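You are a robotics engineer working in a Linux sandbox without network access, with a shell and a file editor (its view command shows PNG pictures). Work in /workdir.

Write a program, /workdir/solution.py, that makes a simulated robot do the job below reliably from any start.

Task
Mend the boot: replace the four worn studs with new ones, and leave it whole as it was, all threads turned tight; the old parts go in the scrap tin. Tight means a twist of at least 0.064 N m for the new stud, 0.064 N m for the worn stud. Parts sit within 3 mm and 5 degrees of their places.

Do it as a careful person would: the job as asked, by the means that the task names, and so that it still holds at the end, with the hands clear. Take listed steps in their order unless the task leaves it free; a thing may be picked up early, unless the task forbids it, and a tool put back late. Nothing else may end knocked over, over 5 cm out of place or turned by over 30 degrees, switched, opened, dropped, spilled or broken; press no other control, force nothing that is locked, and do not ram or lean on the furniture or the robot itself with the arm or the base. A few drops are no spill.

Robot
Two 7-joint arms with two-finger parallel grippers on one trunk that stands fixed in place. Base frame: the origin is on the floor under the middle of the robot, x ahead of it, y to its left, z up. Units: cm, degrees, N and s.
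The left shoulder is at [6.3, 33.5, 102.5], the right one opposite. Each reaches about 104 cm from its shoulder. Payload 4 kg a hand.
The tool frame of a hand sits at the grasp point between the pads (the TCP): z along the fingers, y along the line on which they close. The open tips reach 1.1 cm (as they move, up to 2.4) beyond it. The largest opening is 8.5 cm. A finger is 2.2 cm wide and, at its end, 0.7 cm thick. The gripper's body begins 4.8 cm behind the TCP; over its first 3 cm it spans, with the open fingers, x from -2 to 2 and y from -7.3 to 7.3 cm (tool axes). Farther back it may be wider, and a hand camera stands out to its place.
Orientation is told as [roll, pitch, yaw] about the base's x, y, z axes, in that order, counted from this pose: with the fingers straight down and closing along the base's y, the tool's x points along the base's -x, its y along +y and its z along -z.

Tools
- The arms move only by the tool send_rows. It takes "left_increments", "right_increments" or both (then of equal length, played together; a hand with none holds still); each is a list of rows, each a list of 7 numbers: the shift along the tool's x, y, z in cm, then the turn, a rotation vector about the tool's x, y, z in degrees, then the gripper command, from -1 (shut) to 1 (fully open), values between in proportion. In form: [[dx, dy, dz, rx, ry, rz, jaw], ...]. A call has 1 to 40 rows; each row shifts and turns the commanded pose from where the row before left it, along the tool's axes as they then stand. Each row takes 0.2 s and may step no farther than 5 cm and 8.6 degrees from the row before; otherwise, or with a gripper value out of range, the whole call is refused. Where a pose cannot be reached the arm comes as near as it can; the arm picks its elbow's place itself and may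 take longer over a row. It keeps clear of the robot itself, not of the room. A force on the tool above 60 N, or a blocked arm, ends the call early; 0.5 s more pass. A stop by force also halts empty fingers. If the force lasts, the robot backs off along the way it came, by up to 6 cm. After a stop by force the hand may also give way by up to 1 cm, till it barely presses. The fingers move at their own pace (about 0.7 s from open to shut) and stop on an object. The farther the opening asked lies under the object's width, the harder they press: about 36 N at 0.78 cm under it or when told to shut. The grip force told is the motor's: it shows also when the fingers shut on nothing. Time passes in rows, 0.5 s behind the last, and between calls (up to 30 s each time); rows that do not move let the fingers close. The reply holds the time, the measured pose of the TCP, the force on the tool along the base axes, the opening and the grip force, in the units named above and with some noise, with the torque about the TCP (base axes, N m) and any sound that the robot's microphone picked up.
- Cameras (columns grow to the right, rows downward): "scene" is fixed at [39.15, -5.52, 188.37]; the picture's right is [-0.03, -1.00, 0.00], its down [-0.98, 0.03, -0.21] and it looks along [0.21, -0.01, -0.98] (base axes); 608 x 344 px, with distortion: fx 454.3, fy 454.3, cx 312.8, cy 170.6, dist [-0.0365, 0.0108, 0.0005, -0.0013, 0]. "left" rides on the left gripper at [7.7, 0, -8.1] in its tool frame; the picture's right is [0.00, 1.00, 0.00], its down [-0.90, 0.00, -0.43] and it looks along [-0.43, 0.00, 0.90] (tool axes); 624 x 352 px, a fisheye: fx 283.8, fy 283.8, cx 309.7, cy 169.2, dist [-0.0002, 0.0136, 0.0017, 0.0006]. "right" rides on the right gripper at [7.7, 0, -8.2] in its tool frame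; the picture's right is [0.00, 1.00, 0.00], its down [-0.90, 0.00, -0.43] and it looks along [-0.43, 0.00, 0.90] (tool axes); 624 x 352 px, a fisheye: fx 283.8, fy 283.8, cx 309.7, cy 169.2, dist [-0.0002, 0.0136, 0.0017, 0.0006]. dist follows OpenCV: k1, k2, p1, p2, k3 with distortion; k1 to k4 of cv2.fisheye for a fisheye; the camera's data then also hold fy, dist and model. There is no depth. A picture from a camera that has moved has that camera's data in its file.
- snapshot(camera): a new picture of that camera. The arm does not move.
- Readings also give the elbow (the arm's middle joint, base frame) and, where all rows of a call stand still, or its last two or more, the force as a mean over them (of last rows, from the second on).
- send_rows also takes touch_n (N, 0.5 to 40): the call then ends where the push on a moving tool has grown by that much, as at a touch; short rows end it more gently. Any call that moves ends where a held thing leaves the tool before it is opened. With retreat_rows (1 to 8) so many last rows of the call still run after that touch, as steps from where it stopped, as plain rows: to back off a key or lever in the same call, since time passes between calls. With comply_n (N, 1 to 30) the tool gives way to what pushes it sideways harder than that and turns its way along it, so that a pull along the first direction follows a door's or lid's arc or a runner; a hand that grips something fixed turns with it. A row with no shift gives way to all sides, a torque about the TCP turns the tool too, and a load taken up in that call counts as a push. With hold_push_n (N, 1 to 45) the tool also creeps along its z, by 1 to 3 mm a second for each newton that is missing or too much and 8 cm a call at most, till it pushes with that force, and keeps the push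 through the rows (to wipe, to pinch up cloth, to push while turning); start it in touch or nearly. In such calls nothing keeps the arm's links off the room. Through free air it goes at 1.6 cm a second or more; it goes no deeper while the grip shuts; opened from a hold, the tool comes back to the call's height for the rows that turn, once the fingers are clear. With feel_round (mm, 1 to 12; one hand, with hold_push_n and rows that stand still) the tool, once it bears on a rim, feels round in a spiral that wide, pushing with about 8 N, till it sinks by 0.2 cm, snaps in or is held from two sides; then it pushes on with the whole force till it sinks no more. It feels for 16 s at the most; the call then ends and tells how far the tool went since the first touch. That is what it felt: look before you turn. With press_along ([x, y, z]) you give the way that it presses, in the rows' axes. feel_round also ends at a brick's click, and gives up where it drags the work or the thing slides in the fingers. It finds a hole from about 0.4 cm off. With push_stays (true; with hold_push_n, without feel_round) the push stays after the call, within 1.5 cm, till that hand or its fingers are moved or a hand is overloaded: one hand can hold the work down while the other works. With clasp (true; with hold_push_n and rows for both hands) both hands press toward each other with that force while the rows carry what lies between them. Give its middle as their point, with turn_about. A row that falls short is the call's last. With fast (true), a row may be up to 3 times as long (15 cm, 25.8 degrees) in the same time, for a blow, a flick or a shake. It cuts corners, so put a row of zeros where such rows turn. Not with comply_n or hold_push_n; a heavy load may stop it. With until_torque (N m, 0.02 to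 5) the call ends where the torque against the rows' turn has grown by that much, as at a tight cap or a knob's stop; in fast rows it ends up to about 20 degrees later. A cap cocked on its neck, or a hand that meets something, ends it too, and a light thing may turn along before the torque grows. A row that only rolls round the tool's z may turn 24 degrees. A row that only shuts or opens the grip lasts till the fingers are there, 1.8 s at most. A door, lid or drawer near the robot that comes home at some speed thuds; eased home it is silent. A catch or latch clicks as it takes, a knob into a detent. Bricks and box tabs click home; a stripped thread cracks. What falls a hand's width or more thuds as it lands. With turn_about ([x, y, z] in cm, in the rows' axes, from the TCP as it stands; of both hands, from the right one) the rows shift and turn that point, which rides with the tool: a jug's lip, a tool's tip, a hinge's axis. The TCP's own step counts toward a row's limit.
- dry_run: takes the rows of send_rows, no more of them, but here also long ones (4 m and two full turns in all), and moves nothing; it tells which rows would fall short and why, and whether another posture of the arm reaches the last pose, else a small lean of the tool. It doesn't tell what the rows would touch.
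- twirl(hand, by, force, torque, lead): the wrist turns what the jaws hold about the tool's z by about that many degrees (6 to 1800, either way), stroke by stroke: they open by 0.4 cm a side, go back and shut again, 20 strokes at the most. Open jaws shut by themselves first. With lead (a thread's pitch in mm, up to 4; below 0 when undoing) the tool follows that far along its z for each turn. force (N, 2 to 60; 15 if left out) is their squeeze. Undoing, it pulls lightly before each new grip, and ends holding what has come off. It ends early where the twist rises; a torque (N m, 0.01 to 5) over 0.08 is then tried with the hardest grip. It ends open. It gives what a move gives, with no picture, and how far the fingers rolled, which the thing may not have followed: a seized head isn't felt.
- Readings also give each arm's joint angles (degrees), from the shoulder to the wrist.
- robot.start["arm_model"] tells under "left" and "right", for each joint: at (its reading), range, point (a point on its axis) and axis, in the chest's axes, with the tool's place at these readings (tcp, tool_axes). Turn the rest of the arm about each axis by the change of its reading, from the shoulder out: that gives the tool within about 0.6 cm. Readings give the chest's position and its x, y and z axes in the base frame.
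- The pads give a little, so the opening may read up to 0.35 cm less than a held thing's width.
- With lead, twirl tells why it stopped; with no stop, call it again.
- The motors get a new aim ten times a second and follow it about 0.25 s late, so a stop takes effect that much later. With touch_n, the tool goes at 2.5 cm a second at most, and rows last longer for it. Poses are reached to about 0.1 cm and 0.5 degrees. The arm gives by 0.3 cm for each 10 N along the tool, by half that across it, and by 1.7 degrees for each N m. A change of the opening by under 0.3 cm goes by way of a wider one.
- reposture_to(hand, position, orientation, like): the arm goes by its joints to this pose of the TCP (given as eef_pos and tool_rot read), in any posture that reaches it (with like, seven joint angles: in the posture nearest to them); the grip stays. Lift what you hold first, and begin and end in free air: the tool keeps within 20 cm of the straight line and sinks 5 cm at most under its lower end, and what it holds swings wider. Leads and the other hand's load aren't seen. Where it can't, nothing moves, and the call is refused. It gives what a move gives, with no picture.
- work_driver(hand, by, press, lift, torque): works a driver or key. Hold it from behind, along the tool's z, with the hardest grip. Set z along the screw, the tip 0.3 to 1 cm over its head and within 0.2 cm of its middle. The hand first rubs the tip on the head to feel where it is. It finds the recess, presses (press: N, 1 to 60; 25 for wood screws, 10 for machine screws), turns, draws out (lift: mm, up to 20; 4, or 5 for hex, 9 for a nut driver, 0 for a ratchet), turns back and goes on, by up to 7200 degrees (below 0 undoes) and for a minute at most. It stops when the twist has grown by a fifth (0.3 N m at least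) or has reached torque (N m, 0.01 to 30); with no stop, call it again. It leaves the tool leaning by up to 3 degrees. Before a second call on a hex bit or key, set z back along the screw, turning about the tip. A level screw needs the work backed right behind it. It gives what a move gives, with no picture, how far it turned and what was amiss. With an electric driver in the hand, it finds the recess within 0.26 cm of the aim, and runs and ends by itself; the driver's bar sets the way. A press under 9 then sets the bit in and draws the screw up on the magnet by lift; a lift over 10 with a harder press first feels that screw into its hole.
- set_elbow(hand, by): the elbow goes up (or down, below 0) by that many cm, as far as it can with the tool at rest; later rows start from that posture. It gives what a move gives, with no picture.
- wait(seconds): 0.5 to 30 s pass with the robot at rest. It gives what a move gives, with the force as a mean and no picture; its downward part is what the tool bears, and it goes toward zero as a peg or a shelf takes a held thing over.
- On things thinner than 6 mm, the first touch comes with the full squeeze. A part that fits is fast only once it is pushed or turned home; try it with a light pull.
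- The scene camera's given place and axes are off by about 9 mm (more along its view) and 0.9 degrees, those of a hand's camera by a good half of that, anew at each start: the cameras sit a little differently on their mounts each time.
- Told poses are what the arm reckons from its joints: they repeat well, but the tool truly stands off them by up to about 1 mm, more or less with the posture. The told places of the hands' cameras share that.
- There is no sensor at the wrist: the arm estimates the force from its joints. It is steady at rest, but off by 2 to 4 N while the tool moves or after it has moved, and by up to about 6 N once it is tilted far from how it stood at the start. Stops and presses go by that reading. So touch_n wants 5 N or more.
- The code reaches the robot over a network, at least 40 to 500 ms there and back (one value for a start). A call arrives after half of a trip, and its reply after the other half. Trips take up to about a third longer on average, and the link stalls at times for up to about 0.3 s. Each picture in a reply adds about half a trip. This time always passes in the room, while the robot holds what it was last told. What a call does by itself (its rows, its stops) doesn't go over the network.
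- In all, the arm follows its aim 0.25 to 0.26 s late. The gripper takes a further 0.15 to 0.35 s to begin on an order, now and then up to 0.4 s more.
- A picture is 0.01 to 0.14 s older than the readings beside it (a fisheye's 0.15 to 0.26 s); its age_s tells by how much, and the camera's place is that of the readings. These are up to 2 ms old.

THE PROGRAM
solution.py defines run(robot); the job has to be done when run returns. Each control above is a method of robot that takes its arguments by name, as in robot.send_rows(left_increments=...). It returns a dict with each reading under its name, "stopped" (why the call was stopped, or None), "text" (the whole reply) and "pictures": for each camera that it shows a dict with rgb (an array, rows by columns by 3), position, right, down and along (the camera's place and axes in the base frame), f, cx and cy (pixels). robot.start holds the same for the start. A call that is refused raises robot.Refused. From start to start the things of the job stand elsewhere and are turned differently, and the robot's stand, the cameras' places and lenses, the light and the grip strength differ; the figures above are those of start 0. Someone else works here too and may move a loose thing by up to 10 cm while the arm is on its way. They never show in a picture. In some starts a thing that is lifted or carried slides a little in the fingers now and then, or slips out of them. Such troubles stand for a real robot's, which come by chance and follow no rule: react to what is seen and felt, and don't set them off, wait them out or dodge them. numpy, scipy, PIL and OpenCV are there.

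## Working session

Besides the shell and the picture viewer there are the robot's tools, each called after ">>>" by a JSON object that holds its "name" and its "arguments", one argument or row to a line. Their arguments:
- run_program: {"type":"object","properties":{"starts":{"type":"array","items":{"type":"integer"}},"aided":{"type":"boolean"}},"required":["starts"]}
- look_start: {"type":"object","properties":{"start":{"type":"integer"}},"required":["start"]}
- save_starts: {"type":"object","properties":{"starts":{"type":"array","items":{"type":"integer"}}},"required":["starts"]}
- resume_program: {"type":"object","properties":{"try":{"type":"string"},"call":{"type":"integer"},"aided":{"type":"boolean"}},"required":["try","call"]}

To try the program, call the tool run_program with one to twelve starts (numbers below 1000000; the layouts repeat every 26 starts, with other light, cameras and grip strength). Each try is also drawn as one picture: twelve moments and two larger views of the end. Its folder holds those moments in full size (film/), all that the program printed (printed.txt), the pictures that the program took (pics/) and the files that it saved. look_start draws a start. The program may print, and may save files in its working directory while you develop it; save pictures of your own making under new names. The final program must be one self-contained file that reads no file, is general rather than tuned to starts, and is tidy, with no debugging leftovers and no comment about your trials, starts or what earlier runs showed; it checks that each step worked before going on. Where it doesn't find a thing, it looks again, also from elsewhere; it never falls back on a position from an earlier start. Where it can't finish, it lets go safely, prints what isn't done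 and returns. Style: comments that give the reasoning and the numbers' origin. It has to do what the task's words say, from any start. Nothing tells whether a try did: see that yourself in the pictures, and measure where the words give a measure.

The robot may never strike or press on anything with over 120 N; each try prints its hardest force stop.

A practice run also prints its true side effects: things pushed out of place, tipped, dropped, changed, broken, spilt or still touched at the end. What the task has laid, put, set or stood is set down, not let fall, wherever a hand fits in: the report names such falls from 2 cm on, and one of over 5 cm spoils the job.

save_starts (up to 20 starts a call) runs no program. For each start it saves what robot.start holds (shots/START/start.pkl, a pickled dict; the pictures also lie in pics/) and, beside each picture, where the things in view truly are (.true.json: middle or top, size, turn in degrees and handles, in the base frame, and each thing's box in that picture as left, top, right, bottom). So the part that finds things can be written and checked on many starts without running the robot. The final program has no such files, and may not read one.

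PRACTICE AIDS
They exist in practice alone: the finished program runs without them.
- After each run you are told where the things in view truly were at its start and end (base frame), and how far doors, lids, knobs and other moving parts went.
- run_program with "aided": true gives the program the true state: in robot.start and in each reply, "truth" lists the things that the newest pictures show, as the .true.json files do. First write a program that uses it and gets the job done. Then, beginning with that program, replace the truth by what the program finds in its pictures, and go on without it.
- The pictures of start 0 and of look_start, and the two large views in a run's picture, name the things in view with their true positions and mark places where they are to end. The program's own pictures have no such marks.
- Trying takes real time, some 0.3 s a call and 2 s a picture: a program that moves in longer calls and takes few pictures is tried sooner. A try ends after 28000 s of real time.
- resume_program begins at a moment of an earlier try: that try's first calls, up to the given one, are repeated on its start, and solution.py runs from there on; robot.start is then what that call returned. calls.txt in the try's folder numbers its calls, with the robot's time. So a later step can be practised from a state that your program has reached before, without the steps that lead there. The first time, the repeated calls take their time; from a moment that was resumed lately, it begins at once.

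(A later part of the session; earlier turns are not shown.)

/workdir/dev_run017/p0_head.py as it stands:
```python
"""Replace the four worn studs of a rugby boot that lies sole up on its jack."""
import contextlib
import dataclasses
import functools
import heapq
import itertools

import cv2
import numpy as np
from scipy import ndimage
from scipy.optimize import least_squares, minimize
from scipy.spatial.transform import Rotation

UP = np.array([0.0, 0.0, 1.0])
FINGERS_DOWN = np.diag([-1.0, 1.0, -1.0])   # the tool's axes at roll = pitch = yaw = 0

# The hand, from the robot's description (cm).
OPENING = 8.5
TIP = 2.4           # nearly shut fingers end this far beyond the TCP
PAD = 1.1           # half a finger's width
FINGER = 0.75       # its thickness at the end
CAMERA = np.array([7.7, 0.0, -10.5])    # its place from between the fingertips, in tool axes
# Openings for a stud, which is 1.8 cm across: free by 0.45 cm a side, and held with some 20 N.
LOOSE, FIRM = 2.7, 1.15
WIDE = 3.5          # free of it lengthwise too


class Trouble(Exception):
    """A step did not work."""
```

```bash
cd /workdir; cat dev/p0_head.py dev/p1_geo.py dev/p2_arm.py
```

```text
"""Replace the four worn studs of a rugby boot that lies sole up on its jack.

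The hand cameras find the boot, and are calibrated on its worn studs. Each worn stud is turned
out with the fingers and laid in the scrap tin. Each new stud is looked for afresh, stood up if
it lies, set in its socket, turned home and tested for its twist. A step that fails is taken up
again from what is then seen.
"""
import contextlib
import dataclasses
import functools
import heapq
import itertools

import cv2
import numpy as np
from scipy import ndimage
from scipy.optimize import least_squares, minimize
from scipy.spatial.transform import Rotation

UP = np.array([0.0, 0.0, 1.0])
FINGERS_DOWN = np.diag([-1.0, 1.0, -1.0])   # the tool's axes at roll = pitch = yaw = 0

# The hand, from the robot's description (cm).
OPENING = 8.5
TIP = 2.4           # nearly shut fingers end this far beyond the TCP
PAD = 1.1           # half a finger's width
FINGER = 0.75       # its thickness at the end
CAMERA = np.array([7.7, 0.0, -10.5])    # its place from between the fingertips, in tool axes
# Openings for a stud, which is 1.8 cm across: free by 0.45 cm a side, and held with some 20 N.
LOOSE, FIRM = 2.7, 1.15
WIDE = 3.5          # free of it lengthwise too


class Trouble(Exception):
    """A step did not work."""


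# ---------------------------------------------------------------- geometry

def unit(v):
    return v / (np.linalg.norm(v) + 1e-12)


def flat(v):
    return np.array([v[0], v[1], 0.0])


def turn(axis, degrees):
    return Rotation.from_rotvec(unit(np.asarray(axis, float)) * np.radians(degrees)).as_matrix()


def heading(degrees):
    return np.array([np.cos(np.radians(degrees)), np.sin(np.radians(degrees)), 0.0])


def bearing(v):
    return np.degrees(np.arctan2(v[1], v[0]))


def wrap(degrees):
    return (degrees + 180) % 360 - 180


def angle_between(a, b):
    return np.degrees(np.arctan2(np.linalg.norm(np.cross(a, b)), a @ b))


def swing(a, b):
    """The least turn that takes direction a to direction b."""
    return turn(np.cross(a, b), angle_between(a, b))


def tool_axes(yaw, lean=0.0, sideways=0.0):
    """Fingers down, the camera on the side opposite to heading(yaw); the wrist leans toward that heading."""
    return Rotation.from_euler("xyz", [sideways, lean, yaw], degrees=True).as_matrix() @ FINGERS_DOWN


def yaw_of(axes):
    return bearing(-(swing(axes[:, 2], -UP) @ axes[:, 0]))


class View:
    """A picture with its lens and its place in the base frame."""

    def __init__(self, picture):
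        self.rgb = picture["rgb"].astype(np.float32)
        self.focal = np.array([picture["f"], picture.get("fy", picture["f"])])
        self.middle = np.array([picture["cx"], picture["cy"]])
        self.dist = np.array(picture.get("dist", np.zeros(5)), float)
        self.fisheye = picture.get("model") == "fisheye"
        told = np.column_stack([picture["right"], picture["down"], picture["along"]])
        self.told_axes = Rotation.from_matrix(told).as_matrix()
        self.told_place = np.array(picture["position"], float)
        self.correct(np.zeros(6))
        self.hidden = np.zeros(self.rgb.shape[:2], np.uint8)

    def correct(self, mount):
        """Apply the error of the camera's mount: a shift (cm) and a turn (rad) in the camera's own axes."""
        self.place = self.told_place + self.told_axes @ mount[:3]
        self.axes = self.told_axes @ Rotation.from_rotvec(mount[3:]).as_matrix()
        return self

    def pixels(self, points):
        q = (np.asarray(points, float) - self.place) @ self.axes
        k = self.dist
        if self.fisheye:
            r = np.hypot(q[..., 0], q[..., 1]) + 1e-9
            a = np.arctan2(r, q[..., 2])
            a2 = a * a
            xy = q[..., :2] * (a * (1 + a2 * (k[0] + a2 * (k[1] + a2 * (k[2] + a2 * k[3])))) / r)[..., None]
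        else:
            depth = np.maximum(q[..., 2], 1e-3)
            x, y = q[..., 0] / depth, q[..., 1] / depth
            r2 = np.minimum(x * x + y * y, 1.5)
            g = 1 + r2 * (k[0] + r2 * (k[1] + r2 * k[4]))
            xy = np.stack([x * g + 2 * k[2] * x * y + k[3] * (r2 + 2 * x * x),
                           y * g + k[2] * (r2 + 2 * y * y) + 2 * k[3] * x * y], -1)
        return xy * self.focal + self.middle

    def rays(self, pixels):
        pixels = np.asarray(pixels, float)
        xy = ((pixels - self.middle) / self.focal).reshape(-1, 1, 2)
        if self.fisheye:
            xy = cv2.fisheye.undistortPoints(xy, np.eye(3), self.dist[:4])
        else:
            xy = cv2.undistortPoints(xy, np.eye(3), self.dist)
        rays = np.column_stack([xy[:, 0], np.ones(len(xy))]) @ self.axes.T
        rays /= np.linalg.norm(rays, axis=1, keepdims=True)
        return rays.reshape(pixels.shape[:-1] + (3,))

    def on_level(self, pixels, z):
        rays = self.rays(pixels)
        return self.place + rays * ((z - self.place[2]) / np.minimum(rays[..., 2:], -1e-3))

    def scale(self, point):
        """Pixels for each cm at that point."""
        return self.focal[0] / np.linalg.norm(point - self.place)

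    def inside(self, pixels, margin=0):
        rows, columns = self.rgb.shape[:2]
        u, v = pixels[..., 0], pixels[..., 1]
        within = (u >= margin) & (u < columns - margin) & (v >= margin) & (v < rows - margin)
        # The fisheye's image circle ends a little over 1.1 focal lengths from the middle.
        return within & (np.linalg.norm(pixels - self.middle, axis=-1) < 1.08 * self.focal[0] - margin)

    def shows(self, pixels, margin=0):
        """Whether these pixels show the room, not the rim of the picture or the camera's own hand."""
        within = self.inside(pixels, margin + 1)
        u, v = np.moveaxis(np.where(within[..., None], np.round(pixels), 0).astype(int), -1, 0)
        return within & (self.hidden[v, u] == 0)

    def taken_by(self, tip, tool, width):
        """Note the hand's pose and blank out its fingers."""
        self.tip, self.tool = tip, tool
        # The fingers draw back as they open, along an arc.
        end = tip - tool[:, 2] * 1.3 * (max(width - 1.5, 0) / 7) ** 2
        self.hidden[:] = 0
        for side in (-1, 1):
            # Half width in x, reach outward and distance from the end, of the pad and of the links behind it.
            for parts in (((1.2, 0.85, -0.1), (1.2, 1.3, 3.8)), ((1.6, 3.2, 3.3), (2.1, 5.0, 8.0))):
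                corners = [end + tool @ [sx * x, side * (width / 2 + y), -back]
                           for x, out, back in parts for sx in (-1, 1) for y in (-0.08, out)]
                cv2.fillConvexPoly(self.hidden, cv2.convexHull(np.round(self.pixels(corners)).astype(np.int32)), 1)
        body = [tip + tool @ [x, y, -back] for x in (-2.1, 2.1) for y in (-4, 4) for back in (7.0, 9.0)]
        cv2.fillConvexPoly(self.hidden, cv2.convexHull(np.round(self.pixels(body)).astype(np.int32)), 1)
        return self


# ---------------------------------------------------------------- one arm

class Arm:
    """Moves one hand. Places are those of the middle between the fingertips."""

    def __init__(self, robot, hand):
        self.robot, self.hand = robot, hand
        self.side = 1 if hand == "right" else -1
        self.reading = robot.start
        self.mount = np.zeros(6)
        self.seats = None       # where this arm's own camera and joints put the four seats
        model = robot.start["arm_model"][hand]
        joints = np.array(model["point"])
        chest = np.array(robot.start["chest position"]), np.array(robot.start["chest axes"])
        self.shoulder = chest[0] + np.append(joints[0, :2], joints[1, 2]) @ chest[1]
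        self.upper_arm = np.linalg.norm(joints[3] - joints[1])
        self.forearm = np.linalg.norm(joints[5] - joints[3])
        self.hand_length = np.linalg.norm(model["tcp"] - joints[5]) + TIP
        # 1.3 cm short of full stretch the elbow is still bent by some 20 degrees and the arm tracks well.
        self.reach = self.upper_arm + self.forearm - 1.3
        self.opening = OPENING
        self.take_aim()

    def read(self, name):
        return self.reading[f"{self.hand}_{name}"]

    @property
    def axes(self):
        return Rotation.from_euler("xyz", self.read("tool_rot"), degrees=True).as_matrix() @ FINGERS_DOWN

    @property
    def tip(self):
        return np.array(self.read("eef_pos")) + TIP * self.axes[:, 2]

    @property
    def width(self):
        return self.read("gripper_width")

    def take_aim(self):
        """Rows add to the commanded pose, which is not told: at rest it is taken to be the measured one."""
        self.aim = self.tip, self.axes

    def call(self, control, **arguments):
        self.reading = getattr(self.robot, control)(**arguments)
        return self.reading["stopped"]

    # -- what the arm can reach

    def joints_for(self, tip, axes):
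        """Joint angles for that pose with the elbow straight up, and how far the wrist is from the shoulder."""
        to_wrist = tip - self.hand_length * axes[:, 2] - self.shoulder
        far = np.linalg.norm(to_wrist)
        a, b, c = self.upper_arm, self.forearm, min(far, self.upper_arm + self.forearm - 0.01)
        lift = np.degrees(np.arccos(np.clip((a * a + c * c - b * b) / (2 * a * c), -1, 1)))
        bend = np.degrees(np.arccos(np.clip((c * c - a * a - b * b) / (2 * a * b), -1, 1)))
        slope = angle_between(UP, to_wrist) - lift
        hinge = heading(bearing(to_wrist) + 90)
        forearm = turn(hinge, slope + bend) @ UP
        wrist_hinge = unit(np.cross(forearm, axes[:, 2]))
        twist = np.degrees(np.arctan2(np.cross(hinge, wrist_hinge) @ forearm, hinge @ wrist_hinge))
        roll = np.degrees(np.arctan2(np.cross(-wrist_hinge, axes[:, 1]) @ axes[:, 2], -wrist_hinge @ axes[:, 1]))
        return np.array([self.side * bearing(to_wrist), slope, 0.0, bend, -self.side * twist,
                         angle_between(forearm, axes[:, 2]), -self.side * roll]), far

    def reaches(self, tip, axes):
        q, far = self.joints_for(tip, axes)
        return far <= self.reach + 0.01 and q[3] < 138 and abs(q[4]) < 100 and 20 < q[5] < 113 and abs(q[6]) < 155

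    def leaned_to_reach(self, tip, axes):
        """These axes, with the wrist leaned toward the shoulder as far as the arm needs to get there."""
        hinge = np.cross(tip - self.shoulder, UP)
        for _ in range(60):
            short = np.linalg.norm(tip - self.hand_length * axes[:, 2] - self.shoulder) - self.reach
            if short < 0.005:
                break
            axes = turn(hinge, min(2.0, np.degrees(short / self.hand_length))) @ axes
        return axes

    def facing(self, tip, roll=0.0):
        """The yaw that leaves the last joint at this reading; at 0 the camera is on the far side."""
        return bearing(tip - self.shoulder) + 180 + self.side * roll

    def unwound(self, tip, axes, near=0.0):
        """The yaw of a pose, counted so that going from one to another never crosses the last joint's stop."""
        roll = near + wrap(self.side * (yaw_of(axes) - self.facing(tip)) - near)
        return self.facing(tip, roll)

    # -- moving

    def send(self, poses, opening=None, rest=0, **options):
        """One row for each pose, and `rest` rows that stand still. Returns why the arm stopped early, or None."""
        if opening is not None:
            self.opening = opening
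        jaw = float(np.clip(2 * self.opening / OPENING - 1, -1, 1))
        poses = list(poses)
        poses += [poses[-1] if poses else self.aim] * rest
        for first in range(0, len(poses), 40):
            rows = []
            for tip, axes in poses[first:first + 40]:
                old_tip, old_axes = self.aim
                shift = old_axes.T @ (tip - TIP * axes[:, 2] - old_tip + TIP * old_axes[:, 2])
                spin = Rotation.from_matrix(old_axes.T @ axes).as_rotvec(degrees=True)
                rows.append([round(float(v), 5) for v in (*shift, *spin, jaw)])
                self.aim = tip, axes
            stopped = self.call("send_rows", **{f"{self.hand}_increments": rows}, **options)
            if stopped:
                self.take_aim()
                return stopped
        return None

    def line(self, tip, axes, step=4.0, start=None):
        """Poses along a straight line, the yaw and the lean changing evenly, each of them within reach."""
        tip0, axes0 = start or self.aim
        yaw0 = self.unwound(tip0, axes0, 0.0 if start else self.read("joint angles")[6])
        yaw1 = self.unwound(tip, axes)
        # A row may turn 8.6 degrees and shift the TCP 5 cm.
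        count = max(1, np.linalg.norm(tip - tip0) / step,
                    np.hypot(yaw1 - yaw0, angle_between(axes0[:, 2], axes[:, 2])) / 8.0)
        while True:
            poses = []
            for t in np.linspace(0, 1, int(np.ceil(count)) + 1)[1:]:
                along = unit((1 - t) * axes0[:, 2] + t * axes[:, 2])
                at = (1 - t) * tip0 + t * tip
                poses.append((at, self.leaned_to_reach(at, swing(-UP, along) @ tool_axes(yaw0 + t * (yaw1 - yaw0)))))
            chain = [axes0] + [a for _, a in poses]
            if all(Rotation.from_matrix(a.T @ b).magnitude() < np.radians(8.5) for a, b in zip(chain, chain[1:])):
                return poses
            if count > 400:
                raise Trouble(f"the {self.hand} arm finds no smooth way")
            count = count * 1.15 + 0.5

    def through(self, poses, step=4.0, start=None):
        """Straight lines from one of these poses to the next."""
        rows = []
        for tip, axes in poses:
            rows += self.line(tip, axes, step, rows[-1] if rows else start)
        return rows

    def follow(self, poses, opening=None, rest=0, gently=False):
        """Go through these poses; gently is for the last centimetres, where something may be in the way."""
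        # The force reading wanders by up to 6 N. At 1.5 cm/s a stop comes some 12 N late.
        guard = {"touch_n": 12} if gently else {}
        stopped = self.send(self.through(poses, 0.3 if gently else 4.0), opening, rest, **guard)
        if stopped or np.linalg.norm(self.tip - poses[-1][0]) > 0.8:
            self.take_aim()
            raise Trouble(f"the {self.hand} hand did not get there ({stopped or 'out of reach'})")
        if rest:
            self.trim()

    def go(self, tip, axes, opening=None, rest=0, gently=False):
        self.follow([(tip, axes)], opening, rest, gently)

    def trim(self):
        """At rest and touching nothing: the commanded pose creeps, so draw the aim toward the measured pose.

        Only halfway, since the joints stick and a single pose is itself off by up to 0.1 cm.
        """
        tip, axes = self.aim
        error = Rotation.from_matrix(self.axes @ axes.T).as_rotvec()
        self.aim = (tip + self.tip) / 2, Rotation.from_rotvec(error / 2).as_matrix() @ axes

    def settle(self, tip, axes, opening=None, gently=False):
        """Go there, and take out what the pose that is then measured is off by."""
        self.go(tip, axes, opening, 2, gently)
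        for _ in range(3):
            if np.linalg.norm(self.tip - tip) < 0.06 and Rotation.from_matrix(self.axes.T @ axes).magnitude() < 0.01:
                break
            if np.linalg.norm(self.read("contact_force")) > 12:
                raise Trouble(f"the {self.hand} hand meets something")
            self.send([(tip, axes)], rest=2)
            self.trim()

    def grip(self, opening):
        return self.send([], opening, rest=1)

    def reposture(self, tip, axes):
        """Go there by the joints and end with the elbow up."""
        angles = Rotation.from_matrix(axes @ FINGERS_DOWN).as_euler("xyz", degrees=True)
        stopped = self.call("reposture_to", hand=self.hand, position=(tip - TIP * axes[:, 2]).tolist(),
                            orientation=angles.tolist(), like=self.joints_for(tip, axes)[0].tolist())
        self.take_aim()
        return stopped

    def twisted(self):
        """The elbow wanders sideways while the wrist rolls, and over the shoulder the upper arm may flip backward."""
        _, slope, twist, *_ = self.read("joint angles")
        return slope < -25 or abs(twist) > 60

    def look(self):
        view = View(self.robot.snapshot(camera=self.hand)["pictures"][self.hand]).correct(self.mount)
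        return view.taken_by(self.tip, self.axes, self.width)
```

```bash
cd /workdir; cat dev/p3_see.py dev/p4_stud.py
```

```text
# ---------------------------------------------------------------- seeing the boot

RING = np.array([heading(a) for a in range(0, 360, 10)])
# Outlines as (radius, height over the seat): a worn stud, and the brass rim of an empty socket.
WORN = [(0.85, 0.0), (0.85, 0.8), (0.7, 1.07)]
SOCKET = [(0.47, 0.0)]


def warmth(rgb):
    """About -0.3 on the blue sole, 0 on grey and steel, +0.25 on brown, brass and wood, whatever the light."""
    return (rgb[..., 0] - rgb[..., 2]) / (rgb.sum(-1) + 20)


def is_blue(rgb):
    return (warmth(rgb) < -0.14) & (rgb[..., 2] > 1.18 * rgb[..., 1])


def is_bluish(rgb):
    """Also the sole where it glares."""
    return warmth(rgb) < -0.06


def is_green(rgb):
    return rgb[..., 1] - np.maximum(rgb[..., 0], rgb[..., 2]) > 0.09 * (rgb.sum(-1) + 20)


def is_wood(rgb):
    return (warmth(rgb) > 0.13) & (rgb[..., 0] > rgb[..., 1]) & (rgb[..., 1] > 0.62 * rgb[..., 0])


def is_brown(rgb):
    return (warmth(rgb) > 0.1) & (rgb[..., 0] > 1.15 * rgb[..., 1])


def soles_in(view, level):
    """The middles of the blue patches that are large enough to be the sole or a good part of it."""
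    count, labels, stats, middles = cv2.connectedComponentsWithStats(is_blue(view.rgb).astype(np.uint8))
    found = []
    for i in np.flatnonzero(stats[1:, 4] > 300) + 1:
        rows, columns = np.nonzero(labels == i)
        points = view.on_level(np.column_stack([columns, rows])[::5], level)
        area = cv2.contourArea(cv2.convexHull(points[:, :2].astype(np.float32)))
        # The whole sole covers some 250 square cm.
        if 70 < area < 450:
            found.append((abs(area - 250), points.mean(0)))
    return found


def outline_middle(view, seat, profile):
    """The middle (u, v) and the mean radius of the patch that a turned shape covers in the picture."""
    uv = view.pixels(np.vstack([RING * r + z * UP for r, z in profile]) + seat)
    x, y = uv[cv2.convexHull(uv.astype(np.float32), returnPoints=False)[:, 0]].T
    x1, y1 = np.roll(x, -1), np.roll(y, -1)
    cross = x * y1 - x1 * y
    return np.array([(x + x1) @ cross / (3 * cross.sum()), (y + y1) @ cross / (3 * cross.sum()),
                     np.sqrt(abs(cross.sum()) / 2 / np.pi)])


def brown_spots(view):
    """Middle and mean radius of each brown or brass patch that has blue all round it."""
    warm = warmth(view.rgb)
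    count, labels, stats, _ = cv2.connectedComponentsWithStats((warm > 0).astype(np.uint8))
    spots = []
    for i in np.flatnonzero((stats[:, 4] > 30) & (stats[:, 4] < 3000)):
        patch = ndimage.binary_fill_holes(labels == i).astype(np.uint8)
        near, core = cv2.dilate(patch, np.ones((7, 7))), cv2.erode(patch, np.ones((3, 3)))
        round_it, brown = warm[cv2.dilate(patch, np.ones((11, 11))) > near], np.percentile(warm[patch > 0], 65)
        if np.mean(round_it < -0.08) < 0.97 or brown < 0.08:
            continue
        share = (warm - np.median(round_it)) / (brown - np.median(round_it))
        m = cv2.moments(np.maximum(np.clip((share - 0.4) / 0.2, 0, 1) * near, core).astype(np.float32))
        spot = np.array([m["m10"] / m["m00"], m["m01"] / m["m00"], np.sqrt(m["m00"] / np.pi)])
        if view.inside(spot[:2], spot[2] + 4):
            spots.append(spot)
    return spots


def seats_in(view, level, profile):
    """The seats, at this height, of all things with that outline which the picture shows on the sole."""
    seats = []
    for spot in brown_spots(view):
        seat = view.on_level(spot[:2], level)
        for _ in range(3):
            due = outline_middle(view, seat, profile)
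            seat = seat + view.on_level(spot[:2], level) - view.on_level(due[:2], level)
        if 0.72 < spot[2] / due[2] < 1.3:
            seats.append(seat)
    return seats


def calibrate(views, seats):
    """Fit the camera's mount and the worn studs' seats to pictures from several poses.

    Returns the mount, the seats and the mean miss in pixels.
    """
    sightings = []
    for view in views:
        spots = brown_spots(view)
        for i, seat in enumerate(seats):
            due = outline_middle(view, seat, WORN)
            sightings += [(view, i, spot) for spot in spots if 0.7 < spot[2] / due[2] < 1.3
                          and np.linalg.norm(spot[:2] - due[:2]) < 2.4 * view.scale(seat)]

    def moved(x):
        return seats + np.column_stack([x[7:].reshape(-1, 2), np.full(len(seats), x[6])])

    def misses(x):
        at = moved(x)
        seen = [outline_middle(view.correct(x[:6]), at[i], WORN)[:2] - spot[:2] for view, i, spot in sightings]
        # The mount is off by about 0.5 cm and 0.01 rad, against 0.25 px of noise in a spot's middle.
        return np.concatenate(seen + [x[:3] * 0.5, x[3:6] * 25, x[6:] * 0.02])

    fit = least_squares(misses, np.zeros(7 + 2 * len(seats)), loss="soft_l1", f_scale=0.5,
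                        x_scale=[1] * 3 + [0.05] * 3 + [1] * (1 + 2 * len(seats)))
    enough = min(sum(i == k for _, i, _ in sightings) for k in range(len(seats))) >= 3
    return fit.x[:6], moved(fit.x), np.abs(fit.fun[:2 * len(sightings)]).mean() if enough else np.inf


def sample(view, points):
    """The colours that the picture shows at a grid of points, and where it shows them at all."""
    pixels = view.pixels(points).astype(np.float32)
    rgb = cv2.remap(view.rgb, pixels[..., 0], pixels[..., 1], cv2.INTER_LINEAR, borderMode=cv2.BORDER_REPLICATE)
    return rgb, view.shows(pixels)


def boot_follows(before, after, seat):
    """The share of the hand's lift between two pictures by which the sole beside the stud came along."""
    toward, sideways = unit(flat(before.tool[:, 0])), unit(flat(before.tool[:, 1]))
    x, y = np.meshgrid(np.arange(0.85, 2.4, 0.04), np.arange(-1.6, 1.6, 0.04))
    points = seat - 0.15 * UP + x[..., None] * toward + y[..., None] * sideways
    was, shown = sample(before, points)
    shown &= is_blue(was)

    def detail(rgb):
        return (cv2.GaussianBlur(rgb, (0, 0), 1) - cv2.GaussianBlur(rgb, (0, 0), 7))[shown]

    shares, lift = np.linspace(-0.3, 1.3, 17), after.tip - before.tip
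    changes = [np.abs(detail(sample(after, points + k * lift)[0]) - detail(was)).sum() for k in shares]
    return shares[np.argmin(changes)]


# ---------------------------------------------------------------- seeing a new stud

# A new stud as (radius, height over the foot of its stem): stem, fluted collar, cone, blunt end.
NEW = [(0.0, 0.0), (0.25, 0.0), (0.25, 0.6), (0.88, 0.6), (0.88, 1.47), (0.82, 1.47), (0.51, 2.6), (0.0, 2.6)]
COLLAR = 1.05       # the middle of the collar, where the pads take it: a stud's place is that of this point
# The tilts at which it can rest: on its stem, on stem and collar, on its side, on its blunt end.
UPRIGHT, SLANTED, LYING, HEADSTAND = 0.0, 36.0, 105.0, 180.0
DOUBT = 0.5         # a stud's true pose leaves 0.05 to 0.4 of its pictures unexplained, edges and stains mostly more


@functools.cache
def rest_height(tilt):
    """How high the collar's middle is over a surface that the stud touches at this tilt."""
    return max((COLLAR - z) * np.cos(np.radians(tilt)) + r * abs(np.sin(np.radians(tilt))) for r, z in NEW)


def pointing(toward, tilt):
    return turn(heading(toward + 90), tilt) @ UP


class Patch:
    """The pixels round a stud, and how well a stud in a given pose accounts for them.

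    Bright steel shows whatever it mirrors, so only its shape is taken as known: each face gets
    a brightness that changes freely round the axis, fitted together with the background.
    """

    def __init__(self, view, place, reach):
        self.view = view
        # About 10 samples to a centimetre are enough, however near the camera is.
        self.pitch = max(1.0, view.scale(place) / 14)
        half = int(reach * view.scale(place) / self.pitch) + 1
        self.size, centre = 2 * half + 1, view.pixels(place)

        def grid(steps):
            return (centre + self.pitch * np.stack(np.meshgrid(steps, steps), -1)).astype(np.float32)

        self.rays = view.rays(grid((np.arange(2 * self.size) - 0.5) / 2 - half)).reshape(-1, 3).astype(np.float32)
        pixels = grid(np.arange(-half, half + 1))
        self.used = view.shows(pixels) & (np.linalg.norm(pixels - centre, axis=-1) <= half * self.pitch)
        # The weakest colour channel: steel is bright in it, the blue sole and the wood are not.
        tone = (16 * np.sqrt(view.rgb.min(-1))).clip(0, 255).astype(np.uint8)
        # A median over 4 cm takes the stud out and leaves long edges in.
        behind = cv2.medianBlur(tone, 2 * int(2 * view.scale(place)) + 1)
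        self.seen, self.behind = (cv2.remap(picture.astype(np.float32) / 16, pixels, None, cv2.INTER_LINEAR)[self.used]
                                  for picture in (tone, behind))
        x, y = ((pixels[self.used] - centre) / (half * self.pitch)).T
        self.ground = np.column_stack([x * 0 + 1, x, y, x * x, x * y, y * y])
        self.plain = self.left_over(self.seen - self.behind, self.ground)

    @staticmethod
    def left_over(seen, basis):
        normal = basis.T @ basis + np.diag([1e-6] * 6 + [0.3] * (basis.shape[1] - 6))
        return seen - basis @ np.linalg.solve(normal, basis.T @ seen)

    def faces(self, middle, axis):
        """Cast the rays: which of them meet the stud, on which face, and where in the stud's own axes."""
        toward = self.view.place - middle
        across = unit(np.cross(axis, toward) + 1e-6)
        frame = np.column_stack([np.cross(across, axis), across, axis])
        o, d = toward @ frame + COLLAR * UP, self.rays @ frame
        near = np.flatnonzero((d @ (o - 1.3 * UP)) ** 2 > (o - 1.3 * UP) @ (o - 1.3 * UP) - 1.45 ** 2)
        d = d[near]
        nearest, face = np.full(len(d), 1e3), np.full(len(d), -1)
        dd, od = d[:, 0] ** 2 + d[:, 1] ** 2, o[0] * d[:, 0]
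        for i, ((r0, z0), (r1, z1)) in enumerate(zip(NEW, NEW[1:])):
            if z1 == z0:
                t = (z0 - o[2]) / (d[:, 2] + 1e-9)
                hit = o[0] ** 2 + 2 * od * t + dd * t * t < max(r0, r1) ** 2
            else:
                slope = (r1 - r0) / (z1 - z0)
                r = r0 + slope * (o[2] - z0)
                a, b, c = dd - (slope * d[:, 2]) ** 2, od - r * slope * d[:, 2], o[0] ** 2 - r * r
                t = (-b - np.sqrt(np.abs(b * b - a * c))) / (a + 1e-12)
                hit = (b * b > a * c) & (np.abs(o[2] + t * d[:, 2] - (z0 + z1) / 2) < (z1 - z0) / 2)
            hit &= t < nearest
            nearest[hit], face[hit] = t[hit], i
        hit = face >= 0
        return near[hit], face[hit], o + d[hit] * nearest[hit, None]

    def layers(self, middle, axis):
        """A picture for each part of the stud that may have a brightness of its own; the first is all of it."""
        rays, face, at = self.faces(middle, axis)
        round_axis = np.degrees(np.arctan2(at[:, 1], at[:, 0]))

        def bands(marks):
            return [np.interp(round_axis, marks, one, period=360) for one in np.eye(len(marks))]

        cone, collar, end = (face == 4) | (face == 5), face == 3, face == 6
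        shades = [face >= 0, cone * (at[:, 2] - 2), end, end * at[:, 0], end * at[:, 1], face == 2, face < 2]
        shades += [cone * s for s in bands([-150, -100, -65, -40, -20, 0, 20, 40, 65, 100, 150])]
        shades += [collar * s for s in bands([-80, -50, -25, 0, 25, 50, 80])]
        fine = np.zeros((len(self.rays), len(shades)), np.float32)
        fine[rays] = np.stack(shades, -1)
        fine = fine.reshape(2 * self.size, 2 * self.size, -1)
        coarse = cv2.resize(fine, None, fx=0.5, fy=0.5, interpolation=cv2.INTER_AREA)
        return cv2.GaussianBlur(coarse, (5, 5), 0.7 / self.pitch)

    def misfit(self, middle, axis):
        """What is left of the pixels after the best shading of a stud in this pose."""
        layers = self.layers(middle, axis)[self.used]
        behind = self.behind - layers[:, 0] * (self.behind - np.median(self.behind))
        return self.left_over(self.seen - behind, np.hstack([self.ground, layers]))

    def accounted(self, middle, axis, shifts):
        """How much a stud in this pose accounts for after each of these shifts: all at once, by correlation."""
        layers = self.layers(middle, axis)
        flat_layers = layers.reshape(-1, layers.shape[-1]).astype(float)
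        lower = np.linalg.cholesky(flat_layers.T @ flat_layers + 0.3 * np.eye(layers.shape[-1]))
        odd = np.zeros(self.used.shape, np.float32)
        odd[self.used] = self.plain
        sums = np.stack([cv2.filter2D(odd, -1, layer, borderType=cv2.BORDER_CONSTANT) for layer in cv2.split(layers)])
        energy = np.sum(np.linalg.solve(lower, sums.reshape(len(sums), -1)) ** 2, axis=0).reshape(odd.shape)
        moved = (self.view.pixels(middle + shifts) - self.view.pixels(middle)) / self.pitch + self.size // 2
        return ndimage.map_coordinates(energy, moved.T[::-1], order=1)


def descend(misses, x, steps, rounds=8):
    """Gauss-Newton with slopes taken over whole steps, since a drawn outline moves pixel by pixel."""
    x, steps = np.array(x, float), np.diag(steps)
    now = misses(x)
    for _ in range(rounds):
        slopes = np.column_stack([(misses(x + s) - misses(x - s)) / 2 for s in steps])
        move = np.clip(np.linalg.lstsq(slopes, -now, rcond=None)[0], -4, 4) @ steps
        tried = [(misses(x + k * move), k) for k in (0.5, 1, 2)]
        best, k = min(tried, key=lambda t: t[0] @ t[0])
        if best @ best > 0.998 * (now @ now):
            break
        x, now = x + k * move, best
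    return x, now @ now


class Stud:
    """A loose stud: the middle of its collar, the heading and tilt of its cone, and the level that it rests on."""

    def __init__(self, place, level, toward=0.0, tilt=UPRIGHT, doubt=0.0, worn=False):
        self.middle = flat(place) + (level + rest_height(tilt)) * UP
        self.level, self.toward, self.tilt, self.doubt, self.worn = level, toward, tilt, doubt, worn

    def agrees_with(self, other):
        return (self.tilt == other.tilt and np.linalg.norm(self.middle - other.middle) < 0.6
                and (self.tilt in (UPRIGHT, HEADSTAND) or abs(wrap(self.toward - other.toward)) < 12))


def examine(views, place, level):
    """The pose of the new stud that these views show within 1.6 cm of this place.

    Its doubt is the share of the pictures that the pose leaves unexplained.
    """
    place = flat(place) + (level + 1.2) * UP
    views = [view for view in views if view.shows(view.pixels(place), 8)]
    if not views:
        raise Trouble("the stud is out of sight")

    def pose(x):
        return np.array([x[0], x[1], level + rest_height(x[3])]), pointing(x[2], x[3])

    # First every resting pose is tried at every place.
    patches = [Patch(view, place, 3.2) for view in views]
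    shifts = np.array([[x, y, 0] for x in range(-16, 17) for y in range(-16, 17) if np.hypot(x, y) <= 16]) / 10
    guesses = []
    for tilt, headings in ((UPRIGHT, 1), (SLANTED, 12), (LYING, 18), (HEADSTAND, 1)):
        for toward in np.arange(headings) * 360 / headings:
            shares = sum(patch.accounted(*pose([*place[:2], toward, tilt]), shifts) for patch in patches)
            guesses.append((shares.max(), np.array([*(place + shifts[shares.argmax()])[:2], toward, tilt])))
    guesses = [x for _, x in sorted(guesses, key=lambda guess: -guess[0])]

    # Then the best few, and the best of each tilt, are fitted closely.
    middle, axis = pose(guesses[0])
    patches = [Patch(view, middle + 0.25 * axis, 2.2) for view in views]

    def misses(x):
        return np.concatenate([patch.misfit(*pose(x)) for patch in patches])

    fits = []
    for rank, x in enumerate(guesses):
        if rank < 3 or x[3] != HEADSTAND and all(x[3] != fit[3] for _, fit in fits):
            free = 2 if x[3] in (UPRIGHT, HEADSTAND) else 3
            fitted, left = descend(lambda y: misses([*y, *x[free:]]), x[:free], [0.06, 0.06, 5][:free])
            fits.append((left / sum(patch.plain @ patch.plain for patch in patches), np.array([*fitted, *x[free:]])))
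    doubt, best = min(fits, key=lambda fit: fit[0])
    return Stud(best, level, best[2], best[3], doubt)
```

```bash
cd /workdir; cat dev/p5_bench.py
```

```text
# ---------------------------------------------------------------- the bench and what the hand must keep clear of

# Measured on the kit (cm). The boot's own axes start between the four seats, at their height:
# u points to the toe, v to the side where the leaflet stands.
SEAT_LEVEL = 90.7                   # a first guess only; the pictures correct it
JACK = 15.7                         # the seats' height over the bench
SEATS = np.array([[-2.8, -2.7, 0], [-2.8, 2.9, 0], [2.8, -2.6, 0], [2.8, 2.4, 0]])      # middle pair, toe pair
# The boot as a row of posts: u, radius, and how far it hangs down under the seats.
BOOT = [(6.3, 4.2, 4.6), (3, 4.9, 5.5), (0, 5.1, 6.5), (-3, 5.1, 8), (-5.5, 4.9, 10), (-8, 4.6, 15.7),
        (-10, 4.4, 15.7), (-12, 4.2, 15.7), (-14.3, 4.2, 15.7), (-16.6, 4.1, 15.7)]
TIN, TIN_RIM, TIN_FLOOR = 12.0, 2.8, 0.4
BLOCK, BLOCK_TOP = 10.4, 1.8
JACK_FOOT = 1.2                     # the thickness of the plate on which the jack stands
BOSS = 0.55                         # the seats stand this far proud of the sole
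SOLE = [-18, -12, 2, 8], [0.75, BOSS, BOSS, 1.1]    # which falls away to heel and toe: u, and depth under the seats
BLOB = 1.4                          # the height at which a loose stud shows most
FAINT = 0.9                         # studs stand out by 1.5 to 3, stains and glare by less than this
TRAVEL = 5.0                        # fingertips this far over the seats carry a stud clear of those on the heel


class Solid:
    """A box with rounded corners that may lean along its own y; without length and width it is a round post."""

    def __init__(self, middle, low, high, radius=0.0, half=(0.0, 0.0), yaw=0.0, slope=0.0):
        self.middle, self.low, self.high = np.array(middle, float), low, high
        self.radius, self.half, self.yaw, self.axes = radius, np.array(half), yaw, turn(UP, yaw)
        self.drift = slope * self.axes[:, 1]

    def beside(self, points):
        upright = points - self.middle - self.drift * (points[..., 2:] - self.low)
        q = np.abs(upright @ self.axes[:, :2]) - self.half
        return np.linalg.norm(np.maximum(q, 0), axis=-1) + np.minimum(q.max(-1), 0) - self.radius

    def gap(self, points):
        beside, over = self.beside(points), np.maximum(self.low - points[..., 2], points[..., 2] - self.high)
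        return np.hypot(np.maximum(beside, 0), np.maximum(over, 0)) + np.minimum(np.maximum(beside, over), 0)

    def shadow(self, eye, level):
        """Points whose hull is what the solid hides of that level from an eye above it."""
        rim = flat(self.middle) + (np.sign(RING) * [*self.half, 0] + RING * self.radius) @ self.axes.T
        heights = self.low, min(self.high, eye[2] - 2)
        rays = np.vstack([rim + z * UP + (z - self.low) * self.drift for z in heights]) - eye
        return eye + rays * (level - eye[2]) / rays[:, 2:]


@dataclasses.dataclass
class Blob:
    """Something small on the bench or the sole, and which kinds of stud it may be."""

    place: np.ndarray
    strength: float = 2 * FAINT
    new: bool = True
    worn: bool = True


def length_of(cells):
    return max(cv2.minAreaRect(cells)[1])


def boot_axes(seats):
    """Put four seats in the order of SEATS. Returns them, the boot's axes and the worst miss (cm)."""
    fits = []
    for order in itertools.permutations(seats):
        seen = np.array(order) - np.mean(seats, axis=0)
        axes = turn(UP, np.degrees(np.arctan2(np.cross(SEATS, seen)[:, 2].sum(), (SEATS * seen).sum())))
        fits.append((np.array(order), axes, np.linalg.norm(SEATS @ axes.T - seen, axis=1).max()))
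    return min(fits, key=lambda fit: fit[2])


class Bench:
    """What stands where. The boot's place at the start is the origin of it all."""

    CELL = 0.15

    def __init__(self, seats):
        self.seats, self.axes, _ = boot_axes(seats)
        self.origin, self.yaw = self.seats.mean(0), bearing(self.axes[:, 0])
        self.level = self.origin[2] - JACK
        top = self.origin[2]
        # The model is good to some 0.3 cm and the boot has that much play on its jack: both are added.
        self.boot = [Solid(self.at(u, 0), top - hangs - 0.3, top + 0.3, radius + 0.5) for u, radius, hangs in BOOT]
        self.heel_studs = Solid(self.at(-15.9, 0), top, top + 2.3, 1.2, (0, 2), self.yaw)
        self.state = ["worn"] * 4       # of each seat: worn, empty, loose or tight
        self.jack = Solid(self.at(-6.9, 0), self.level, self.level + JACK_FOOT, 1.5, (12.1, 5.6), self.yaw)
        self.tin = self.block = self.leaflet = None
        self.things = []
        self.brown_before = None    # the cells that were brown before any stud was off the boot
        # The bench top from its left and front edges on, as far as a stud may have got.
        u, v = np.meshgrid(np.arange(-42, 48, self.CELL), np.arange(-17.4, 25, self.CELL))
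        self.ground = self.at(0, 0) + u[..., None] * self.axes[:, 0] + v[..., None] * self.axes[:, 1]

    def at(self, u, v, height=0.0):
        return self.origin + self.axes @ [u, v, height - JACK]

    def uv(self, point):
        return ((point - self.origin) @ self.axes)[:2]

    def fitted(self):
        """The bosses on the sole, with the studs that are in them."""
        heights = {"empty": 0.0, "worn": 1.6, "loose": 2.3, "tight": 2.3}
        return [self.heel_studs] + [Solid(seat, seat[2] - BOSS, seat[2] + heights[state], 1.2)
                                    for seat, state in zip(self.seats, self.state)]

    def on_boot(self, point):
        return point[2] > self.level + JACK / 2

    def levels_at(self, place):
        """The levels on which a blob there may rest; near a boss or the edge of the jack's plate there are two."""
        if self.on_boot(place):
            bosses = [seat[2] for seat in self.seats if np.linalg.norm(flat(place - seat)) < 1.5]
            return [self.origin[2] - np.interp(self.uv(place)[0], *SOLE)] + bosses
        level, beside = place[2] - BLOB, self.jack.beside(place)
        if level > self.level + 0.5 or beside > 0.8:
            return [level]
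        return [level + JACK_FOOT] + [level] * bool(beside > -1.5)

    def map_of(self, view, height, behind=(), within=()):
        """The view laid on the ground plan at that height over the bench, and which cells it shows.

        Cells behind the first solids are left out and, if second ones are given, all that are not within those.
        """
        def covered_by(solids):
            cover = np.zeros(self.ground.shape[:2], np.uint8)
            for solid in solids:
                shadow = solid.shadow(view.place, self.level + height)
                cells = (shadow - self.ground[0, 0]) @ self.axes[:, :2] / self.CELL
                cv2.fillConvexPoly(cover, cv2.convexHull(np.round(cells).astype(np.int32)), 1)
            return cover > 0

        rgb, shown = sample(view, self.ground + height * UP)
        shown &= ~covered_by(behind) & (covered_by(within) if within else True)
        return rgb, cv2.erode(shown.astype(np.uint8), np.ones((5, 5))) > 0

    def patches(self, mask, least):
        """The places (x, y) of the cells of each patch of at least so many square cm, the largest first."""
        _, labels, stats, _ = cv2.connectedComponentsWithStats(mask.astype(np.uint8))
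        large = [i for i in np.argsort(-stats[:, 4]) if i and stats[i, 4] * self.CELL ** 2 > least]
        return [self.ground[labels == i][:, :2].astype(np.float32) for i in large]

    def square_in(self, views, colour, side, height):
        """The square thing of this colour and size that the views show, or None."""
        maps = [(view, colour(rgb), shown) for view in views for rgb, shown in [self.map_of(view, height, self.boot)]]
        outlines = [cv2.minAreaRect(cells) for _, coloured, shown in maps
                    for cells in self.patches(coloured & shown, 0.4 * side ** 2)]
        outlines = [(np.abs(np.array(sides) - side).max(), *middle, yaw) for middle, sides, yaw in outlines]
        if not outlines or min(outlines)[0] > 0.35 * side:
            return None

        def square(x, margin=0.0):
            return Solid([x[0], x[1], self.level], self.level, self.level + height, margin, [side / 2] * 2, x[2])

        # Its top must show the colour and rays that miss it must not; its walls may be in shade and count for neither.
        guess, top = np.array(min(outlines)[1:]), self.ground + height * UP
        near = square(guess).beside(top) < 3
        near[::2] = False
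        plain, rays = np.vstack([top[near & shown & ~coloured] for _, coloured, shown in maps]), []
        for view, coloured, shown in maps:
            cells = top[near & shown & coloured]
            rays.append([cells + (cells - view.place) * down / (view.place[2] - self.level - height)
                         for down in (0, height / 2, height)])
        rays = np.concatenate(rays, axis=1)

        def misfit(x):
            wrong_by = np.append(-square(x).beside(plain), square(x).beside(rays).min(0))
            return np.clip(0.5 + wrong_by / 0.4, 0, 1).sum()

        simplex = guess + np.vstack([np.zeros(3), np.diag([0.7, 0.7, 3])])
        options = {"initial_simplex": simplex, "xatol": 0.05, "fatol": 2}
        return square(minimize(misfit, guess, method="Nelder-Mead", options=options).x, margin=0.2)

    def leaflet_in(self, views):
        """The leaflet, from the long front edge of the white patch behind the boot, or None."""
        maps = [self.map_of(view, 0.5, self.boot) for view in views]
        # Paper is some four times as bright as the bench; glare comes near that, but not in most views at once.
        white = sum(shown & (rgb.min(-1) > 2.1 * np.median(rgb[shown])) for rgb, shown in maps if shown.any())
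        behind = (self.ground - self.origin) @ self.axes[:, 1] > 8
        paper = ((white > 0.6 * sum(shown for _, shown in maps)) & behind).astype(np.uint8)
        for cells in self.patches(cv2.morphologyEx(paper, cv2.MORPH_CLOSE, np.ones((7, 7))), 15):
            hull = np.pad(cv2.convexHull(cells)[:, 0], ((0, 0), (0, 1)))
            start, edge = max(zip(hull, np.roll(hull, -1, axis=0) - hull), key=lambda e: e[1] @ self.axes[:, 0])
            if edge @ self.axes[:, 0] > 8:
                along, back = unit(edge), np.cross(UP, unit(edge))
                corner = start + along * ((hull - start) @ along)[(hull - start) @ back < 1.5].min()
                # It is 38 cm wide and 27 high and leans back by 0.4 cm for each cm.
                middle = corner + 20 * along + 7 * back
                return Solid(middle, self.level, self.level + 27.5, 0.5, (20, 7), bearing(edge), slope=0.4)
        return None

    def small_things(self, views, behind):
        """Blobs of a stud's size that stand out from plain bench all round; those with no warm colour may be steel."""
        points = self.ground + BLOB * UP
        radius = np.hypot(*np.mgrid[-20:21, -20:21]) * self.CELL
        disc, ring = (radius < 0.9).astype(np.float32), ((radius > 1.9) & (radius < 2.9)).astype(np.float32)
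        sums = np.zeros((5,) + points.shape[:2])
        for view in views:
            rgb, shown = self.map_of(view, BLOB, behind)
            tone = (16 * np.sqrt(rgb)).astype(np.uint8)
            odd = np.abs(tone.astype(np.float32) - cv2.medianBlur(tone, 31)).mean(-1) / 16
            # A near view has more pixels to a stud, and less of it hidden.
            weight = (30 / np.linalg.norm(points - view.place, axis=-1)) ** 4
            ones = np.ones_like(odd)
            layers = (odd, disc), (ones, disc), (odd, ring), (ones, ring), (odd * warmth(rgb), disc)
            sums += [weight * cv2.filter2D(layer * shown, -1, shape / shape.sum()) for layer, shape in layers]
        strength = sums[0] / (sums[1] + 0.05) - 1.5 * sums[2] / (sums[3] + 0.01)
        peaks = (strength == ndimage.maximum_filter(strength, 15)) & (strength > 0.3)
        grey = sums[4] < 0.09 * sums[0]
        return [Blob(*blob, worn=False) for blob in zip(points[peaks], strength[peaks], grey[peaks])]

    def brown_things(self, views, behind):
        """Brown blobs of a worn stud's size that were not there at first. By brightness it hardly shows."""
        maps = [self.map_of(view, BLOB, behind) for view in views]
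        brown = sum(shown & is_brown(rgb) for rgb, shown in maps) > 0.45 * sum(shown for _, shown in maps)
        if self.brown_before is None:
            # The daubers' mottled wood breaks up into patches that differ from look to look: hence 2 cm all round.
            specks = ndimage.uniform_filter(brown.astype(np.float32), 7) < 0.3
            self.brown_before = ndimage.distance_transform_edt(specks) * self.CELL < 2
        return [Blob(np.append(cells.mean(0), self.level + BLOB), new=False)
                for cells in self.patches(brown & ~self.brown_before, 1.0) if length_of(cells) < 3.8]

    def things_on(self, views, faces, colour, behind):
        """Patches of a stud's size on these level faces which in most views are not of their colour, or much darker."""
        def morphed(mask, how, size):
            disc = cv2.getStructuringElement(cv2.MORPH_ELLIPSE, [2 * int(size / 2 / self.CELL) + 1] * 2)
            return cv2.morphologyEx(mask.astype(np.uint8), how, disc) > 0

        level, odd, seen = faces[0].high + BLOB, 0, 0
        for view in views:
            rgb, shown = self.map_of(view, level - self.level, behind, faces)
            bright = rgb.sum(-1)
            plain = colour(rgb) & (bright > 0.5 * np.median(bright[shown] if shown.any() else bright))
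            # Only holes and notches in the colour count; anything else may lie beyond the face's edge.
            shown &= morphed(plain, cv2.MORPH_CLOSE, 3.5)
            odd, seen = odd + (shown & ~plain), seen + shown
        # The stitches round the sole and the holes in the block are narrower than a stud.
        found = self.patches(morphed(odd > 0.45 * seen, cv2.MORPH_OPEN, 0.9), 1.0)
        # Steel there takes on the colour of what it lies on, so the blob may be of either kind.
        return [Blob(np.append(cells.mean(0), level)) for cells in found]

    def survey(self, views):
        """Find the tin, the block and all loose studs afresh."""
        self.tin = self.square_in(views, is_green, TIN, TIN_RIM) or self.tin
        self.block = self.square_in(views, is_wood, BLOCK, BLOCK_TOP) or self.block
        self.leaflet = self.leaflet or self.leaflet_in(views)
        boot = self.boot + self.fitted()
        large = boot + list(filter(None, (self.tin, self.block, self.leaflet)))
        self.things = self.small_things(views, large) + self.brown_things(views, large)
        # A stud that has slipped out of the fingers may also lie on the sole or on the block.
        sole = self.origin[2] - BOSS
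        faces = [Solid(post.middle, sole, sole, post.radius - 0.5) for post in self.boot]
        studs = [solid for solid in self.fitted() if solid.high > self.origin[2] + 1]
        self.things += self.things_on(views, faces, is_bluish, studs)
        if self.block:
            face = Solid(self.block.middle, self.block.high, self.block.high, 0.0, self.block.half, self.block.yaw)
            self.things += self.things_on(views, [face], is_wood, boot)

    def worn_stud(self, views, place, level):
        """The loose worn stud near this place; its doubt is how far (cm) the views disagree.

        It is as high as it is wide, so however it lies the middle of its brown patch is all that is needed.
        """
        middles, off = [], np.linalg.norm((self.ground - place)[..., :2], axis=-1)
        for view in views:
            rgb, shown = self.map_of(view, level + 0.8 - self.level)
            brown, bright, near = is_brown(rgb) & shown, rgb.sum(-1), shown & (off < 5)
            if self.block and self.block.beside(place) < 4 and (brown & near).sum() * self.CELL ** 2 > 7:
                # The block's wood is brown too, but twice as light.
                brown &= bright < 0.65 * np.percentile(bright[brown & near], 80)
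            for cells in self.patches(brown & near, 1.0):
                if np.linalg.norm(cells.mean(0) - place[:2]) < 2:
                    # A worn stud is no lighter than the bench; the daubers' wood is half as light again, or more.
                    if length_of(cells) > 4 or np.median(bright[brown & (off < 2.5)]) > 1.3 * np.median(bright[shown]):
                        raise Trouble("the brown thing is too long or too light for a worn stud")
                    middles.append(cells.mean(0))
                    break
        if len(middles) < 2:
            raise Trouble("no worn stud is there")
        return Stud(middles[-1], level, doubt=np.linalg.norm(middles[-1] - middles[0]) / 2, worn=True)

    def forget(self, place):
        self.things = [blob for blob in self.things if np.linalg.norm(flat(blob.place - place)) > 1.5]

    def obstacles(self, but=None):
        """All that stands on the bench, but for that stud and what it rests on. Of the tin only the walls count."""
        solids = list(filter(None, (*self.fitted(), self.jack, self.block, self.leaflet)))
        if not (but and self.on_boot(but.middle)):
            solids += self.boot
        for k in range(4 if self.tin else 0):
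            yaw = self.tin.yaw + 90 * k
            solids.append(Solid(self.tin.middle + heading(yaw) * (TIN / 2 - 0.2), self.tin.low, self.tin.high,
                                0.4, (0, TIN / 2), yaw))
        # A stud that lies reaches 1.3 cm from its middle, one that stands is 2.6 cm high.
        solids += [Solid(blob.place, blob.place[2] - BLOB, blob.place[2] - BLOB + 2.7, 1.2) for blob in self.things
                   if blob.strength > FAINT and (but is None or np.linalg.norm(flat(blob.place - but.middle)) > 1.5)]
        return [solid for solid in solids if but is None or solid.high > but.level + 0.4]


@functools.cache
def hand_points(opening):
    """Points all over the hand when it is open to take a stud: in tool axes, from between the fingertips."""
    # Boxes as ranges of x, of y and of the distance back from the tips, measured in pictures of the hand.
    pad = opening / 2, opening / 2 + FINGER
    boxes = [((-PAD, PAD), pad, (0, 3.7)), ((-PAD, PAD), (-pad[1], -pad[0]), (0, 3.7)),             # the fingers
             ((-1.4, 1.4), (-4.5, 4.5), (3.7, 6)), ((-2, 2), (-5.8, 5.8), (6, 7.2)),                # their links
             ((-2, 2), (-6.7, 6.7), (7.2, 11)), ((-5.7, -3.3), (-2, 2), (10.4, 14)),                # the body
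             ((4, 10.6), (-1.6, 1.6), (10.3, 13.5)), ((4, 8.7), (-4.6, 4.6), (16, 22))]             # the camera
    points = []
    for box in boxes:
        step = 0.6 if box[2][0] == 0 else 1.3
        points += itertools.product(*(np.linspace(a, b, int(np.ceil((b - a) / step)) + 1) for a, b in box))
    for back in np.arange(12, 38, 2.0):
        points += list(RING[::2] * (4.0 if back < 15 else 5.2) + back * UP)
    return np.array(points) * [1, 1, -1]


def clearance(poses, solids, opening=LOOSE):
    """The least gap between the hand, in any of these poses, and the solids; gaps over 2 cm count as 2."""
    points = np.vstack([tip + hand_points(opening) @ axes.T for tip, axes in poses])
    return min(solid.gap(points[points[:, 2] < solid.high + 2]).min(initial=2.0) for solid in solids)


def forearm_clearance(arm, tip, axes, solids):
    """The same for the forearm, 11 cm thick, at its lowest: on the line from the wrist to the shoulder."""
    wrist = tip - arm.hand_length * axes[:, 2]
    points = wrist + np.outer(np.arange(0, 30, 3), unit(arm.shoulder - wrist))
    return min(solid.gap(points).min() for solid in solids) - 5.5
```

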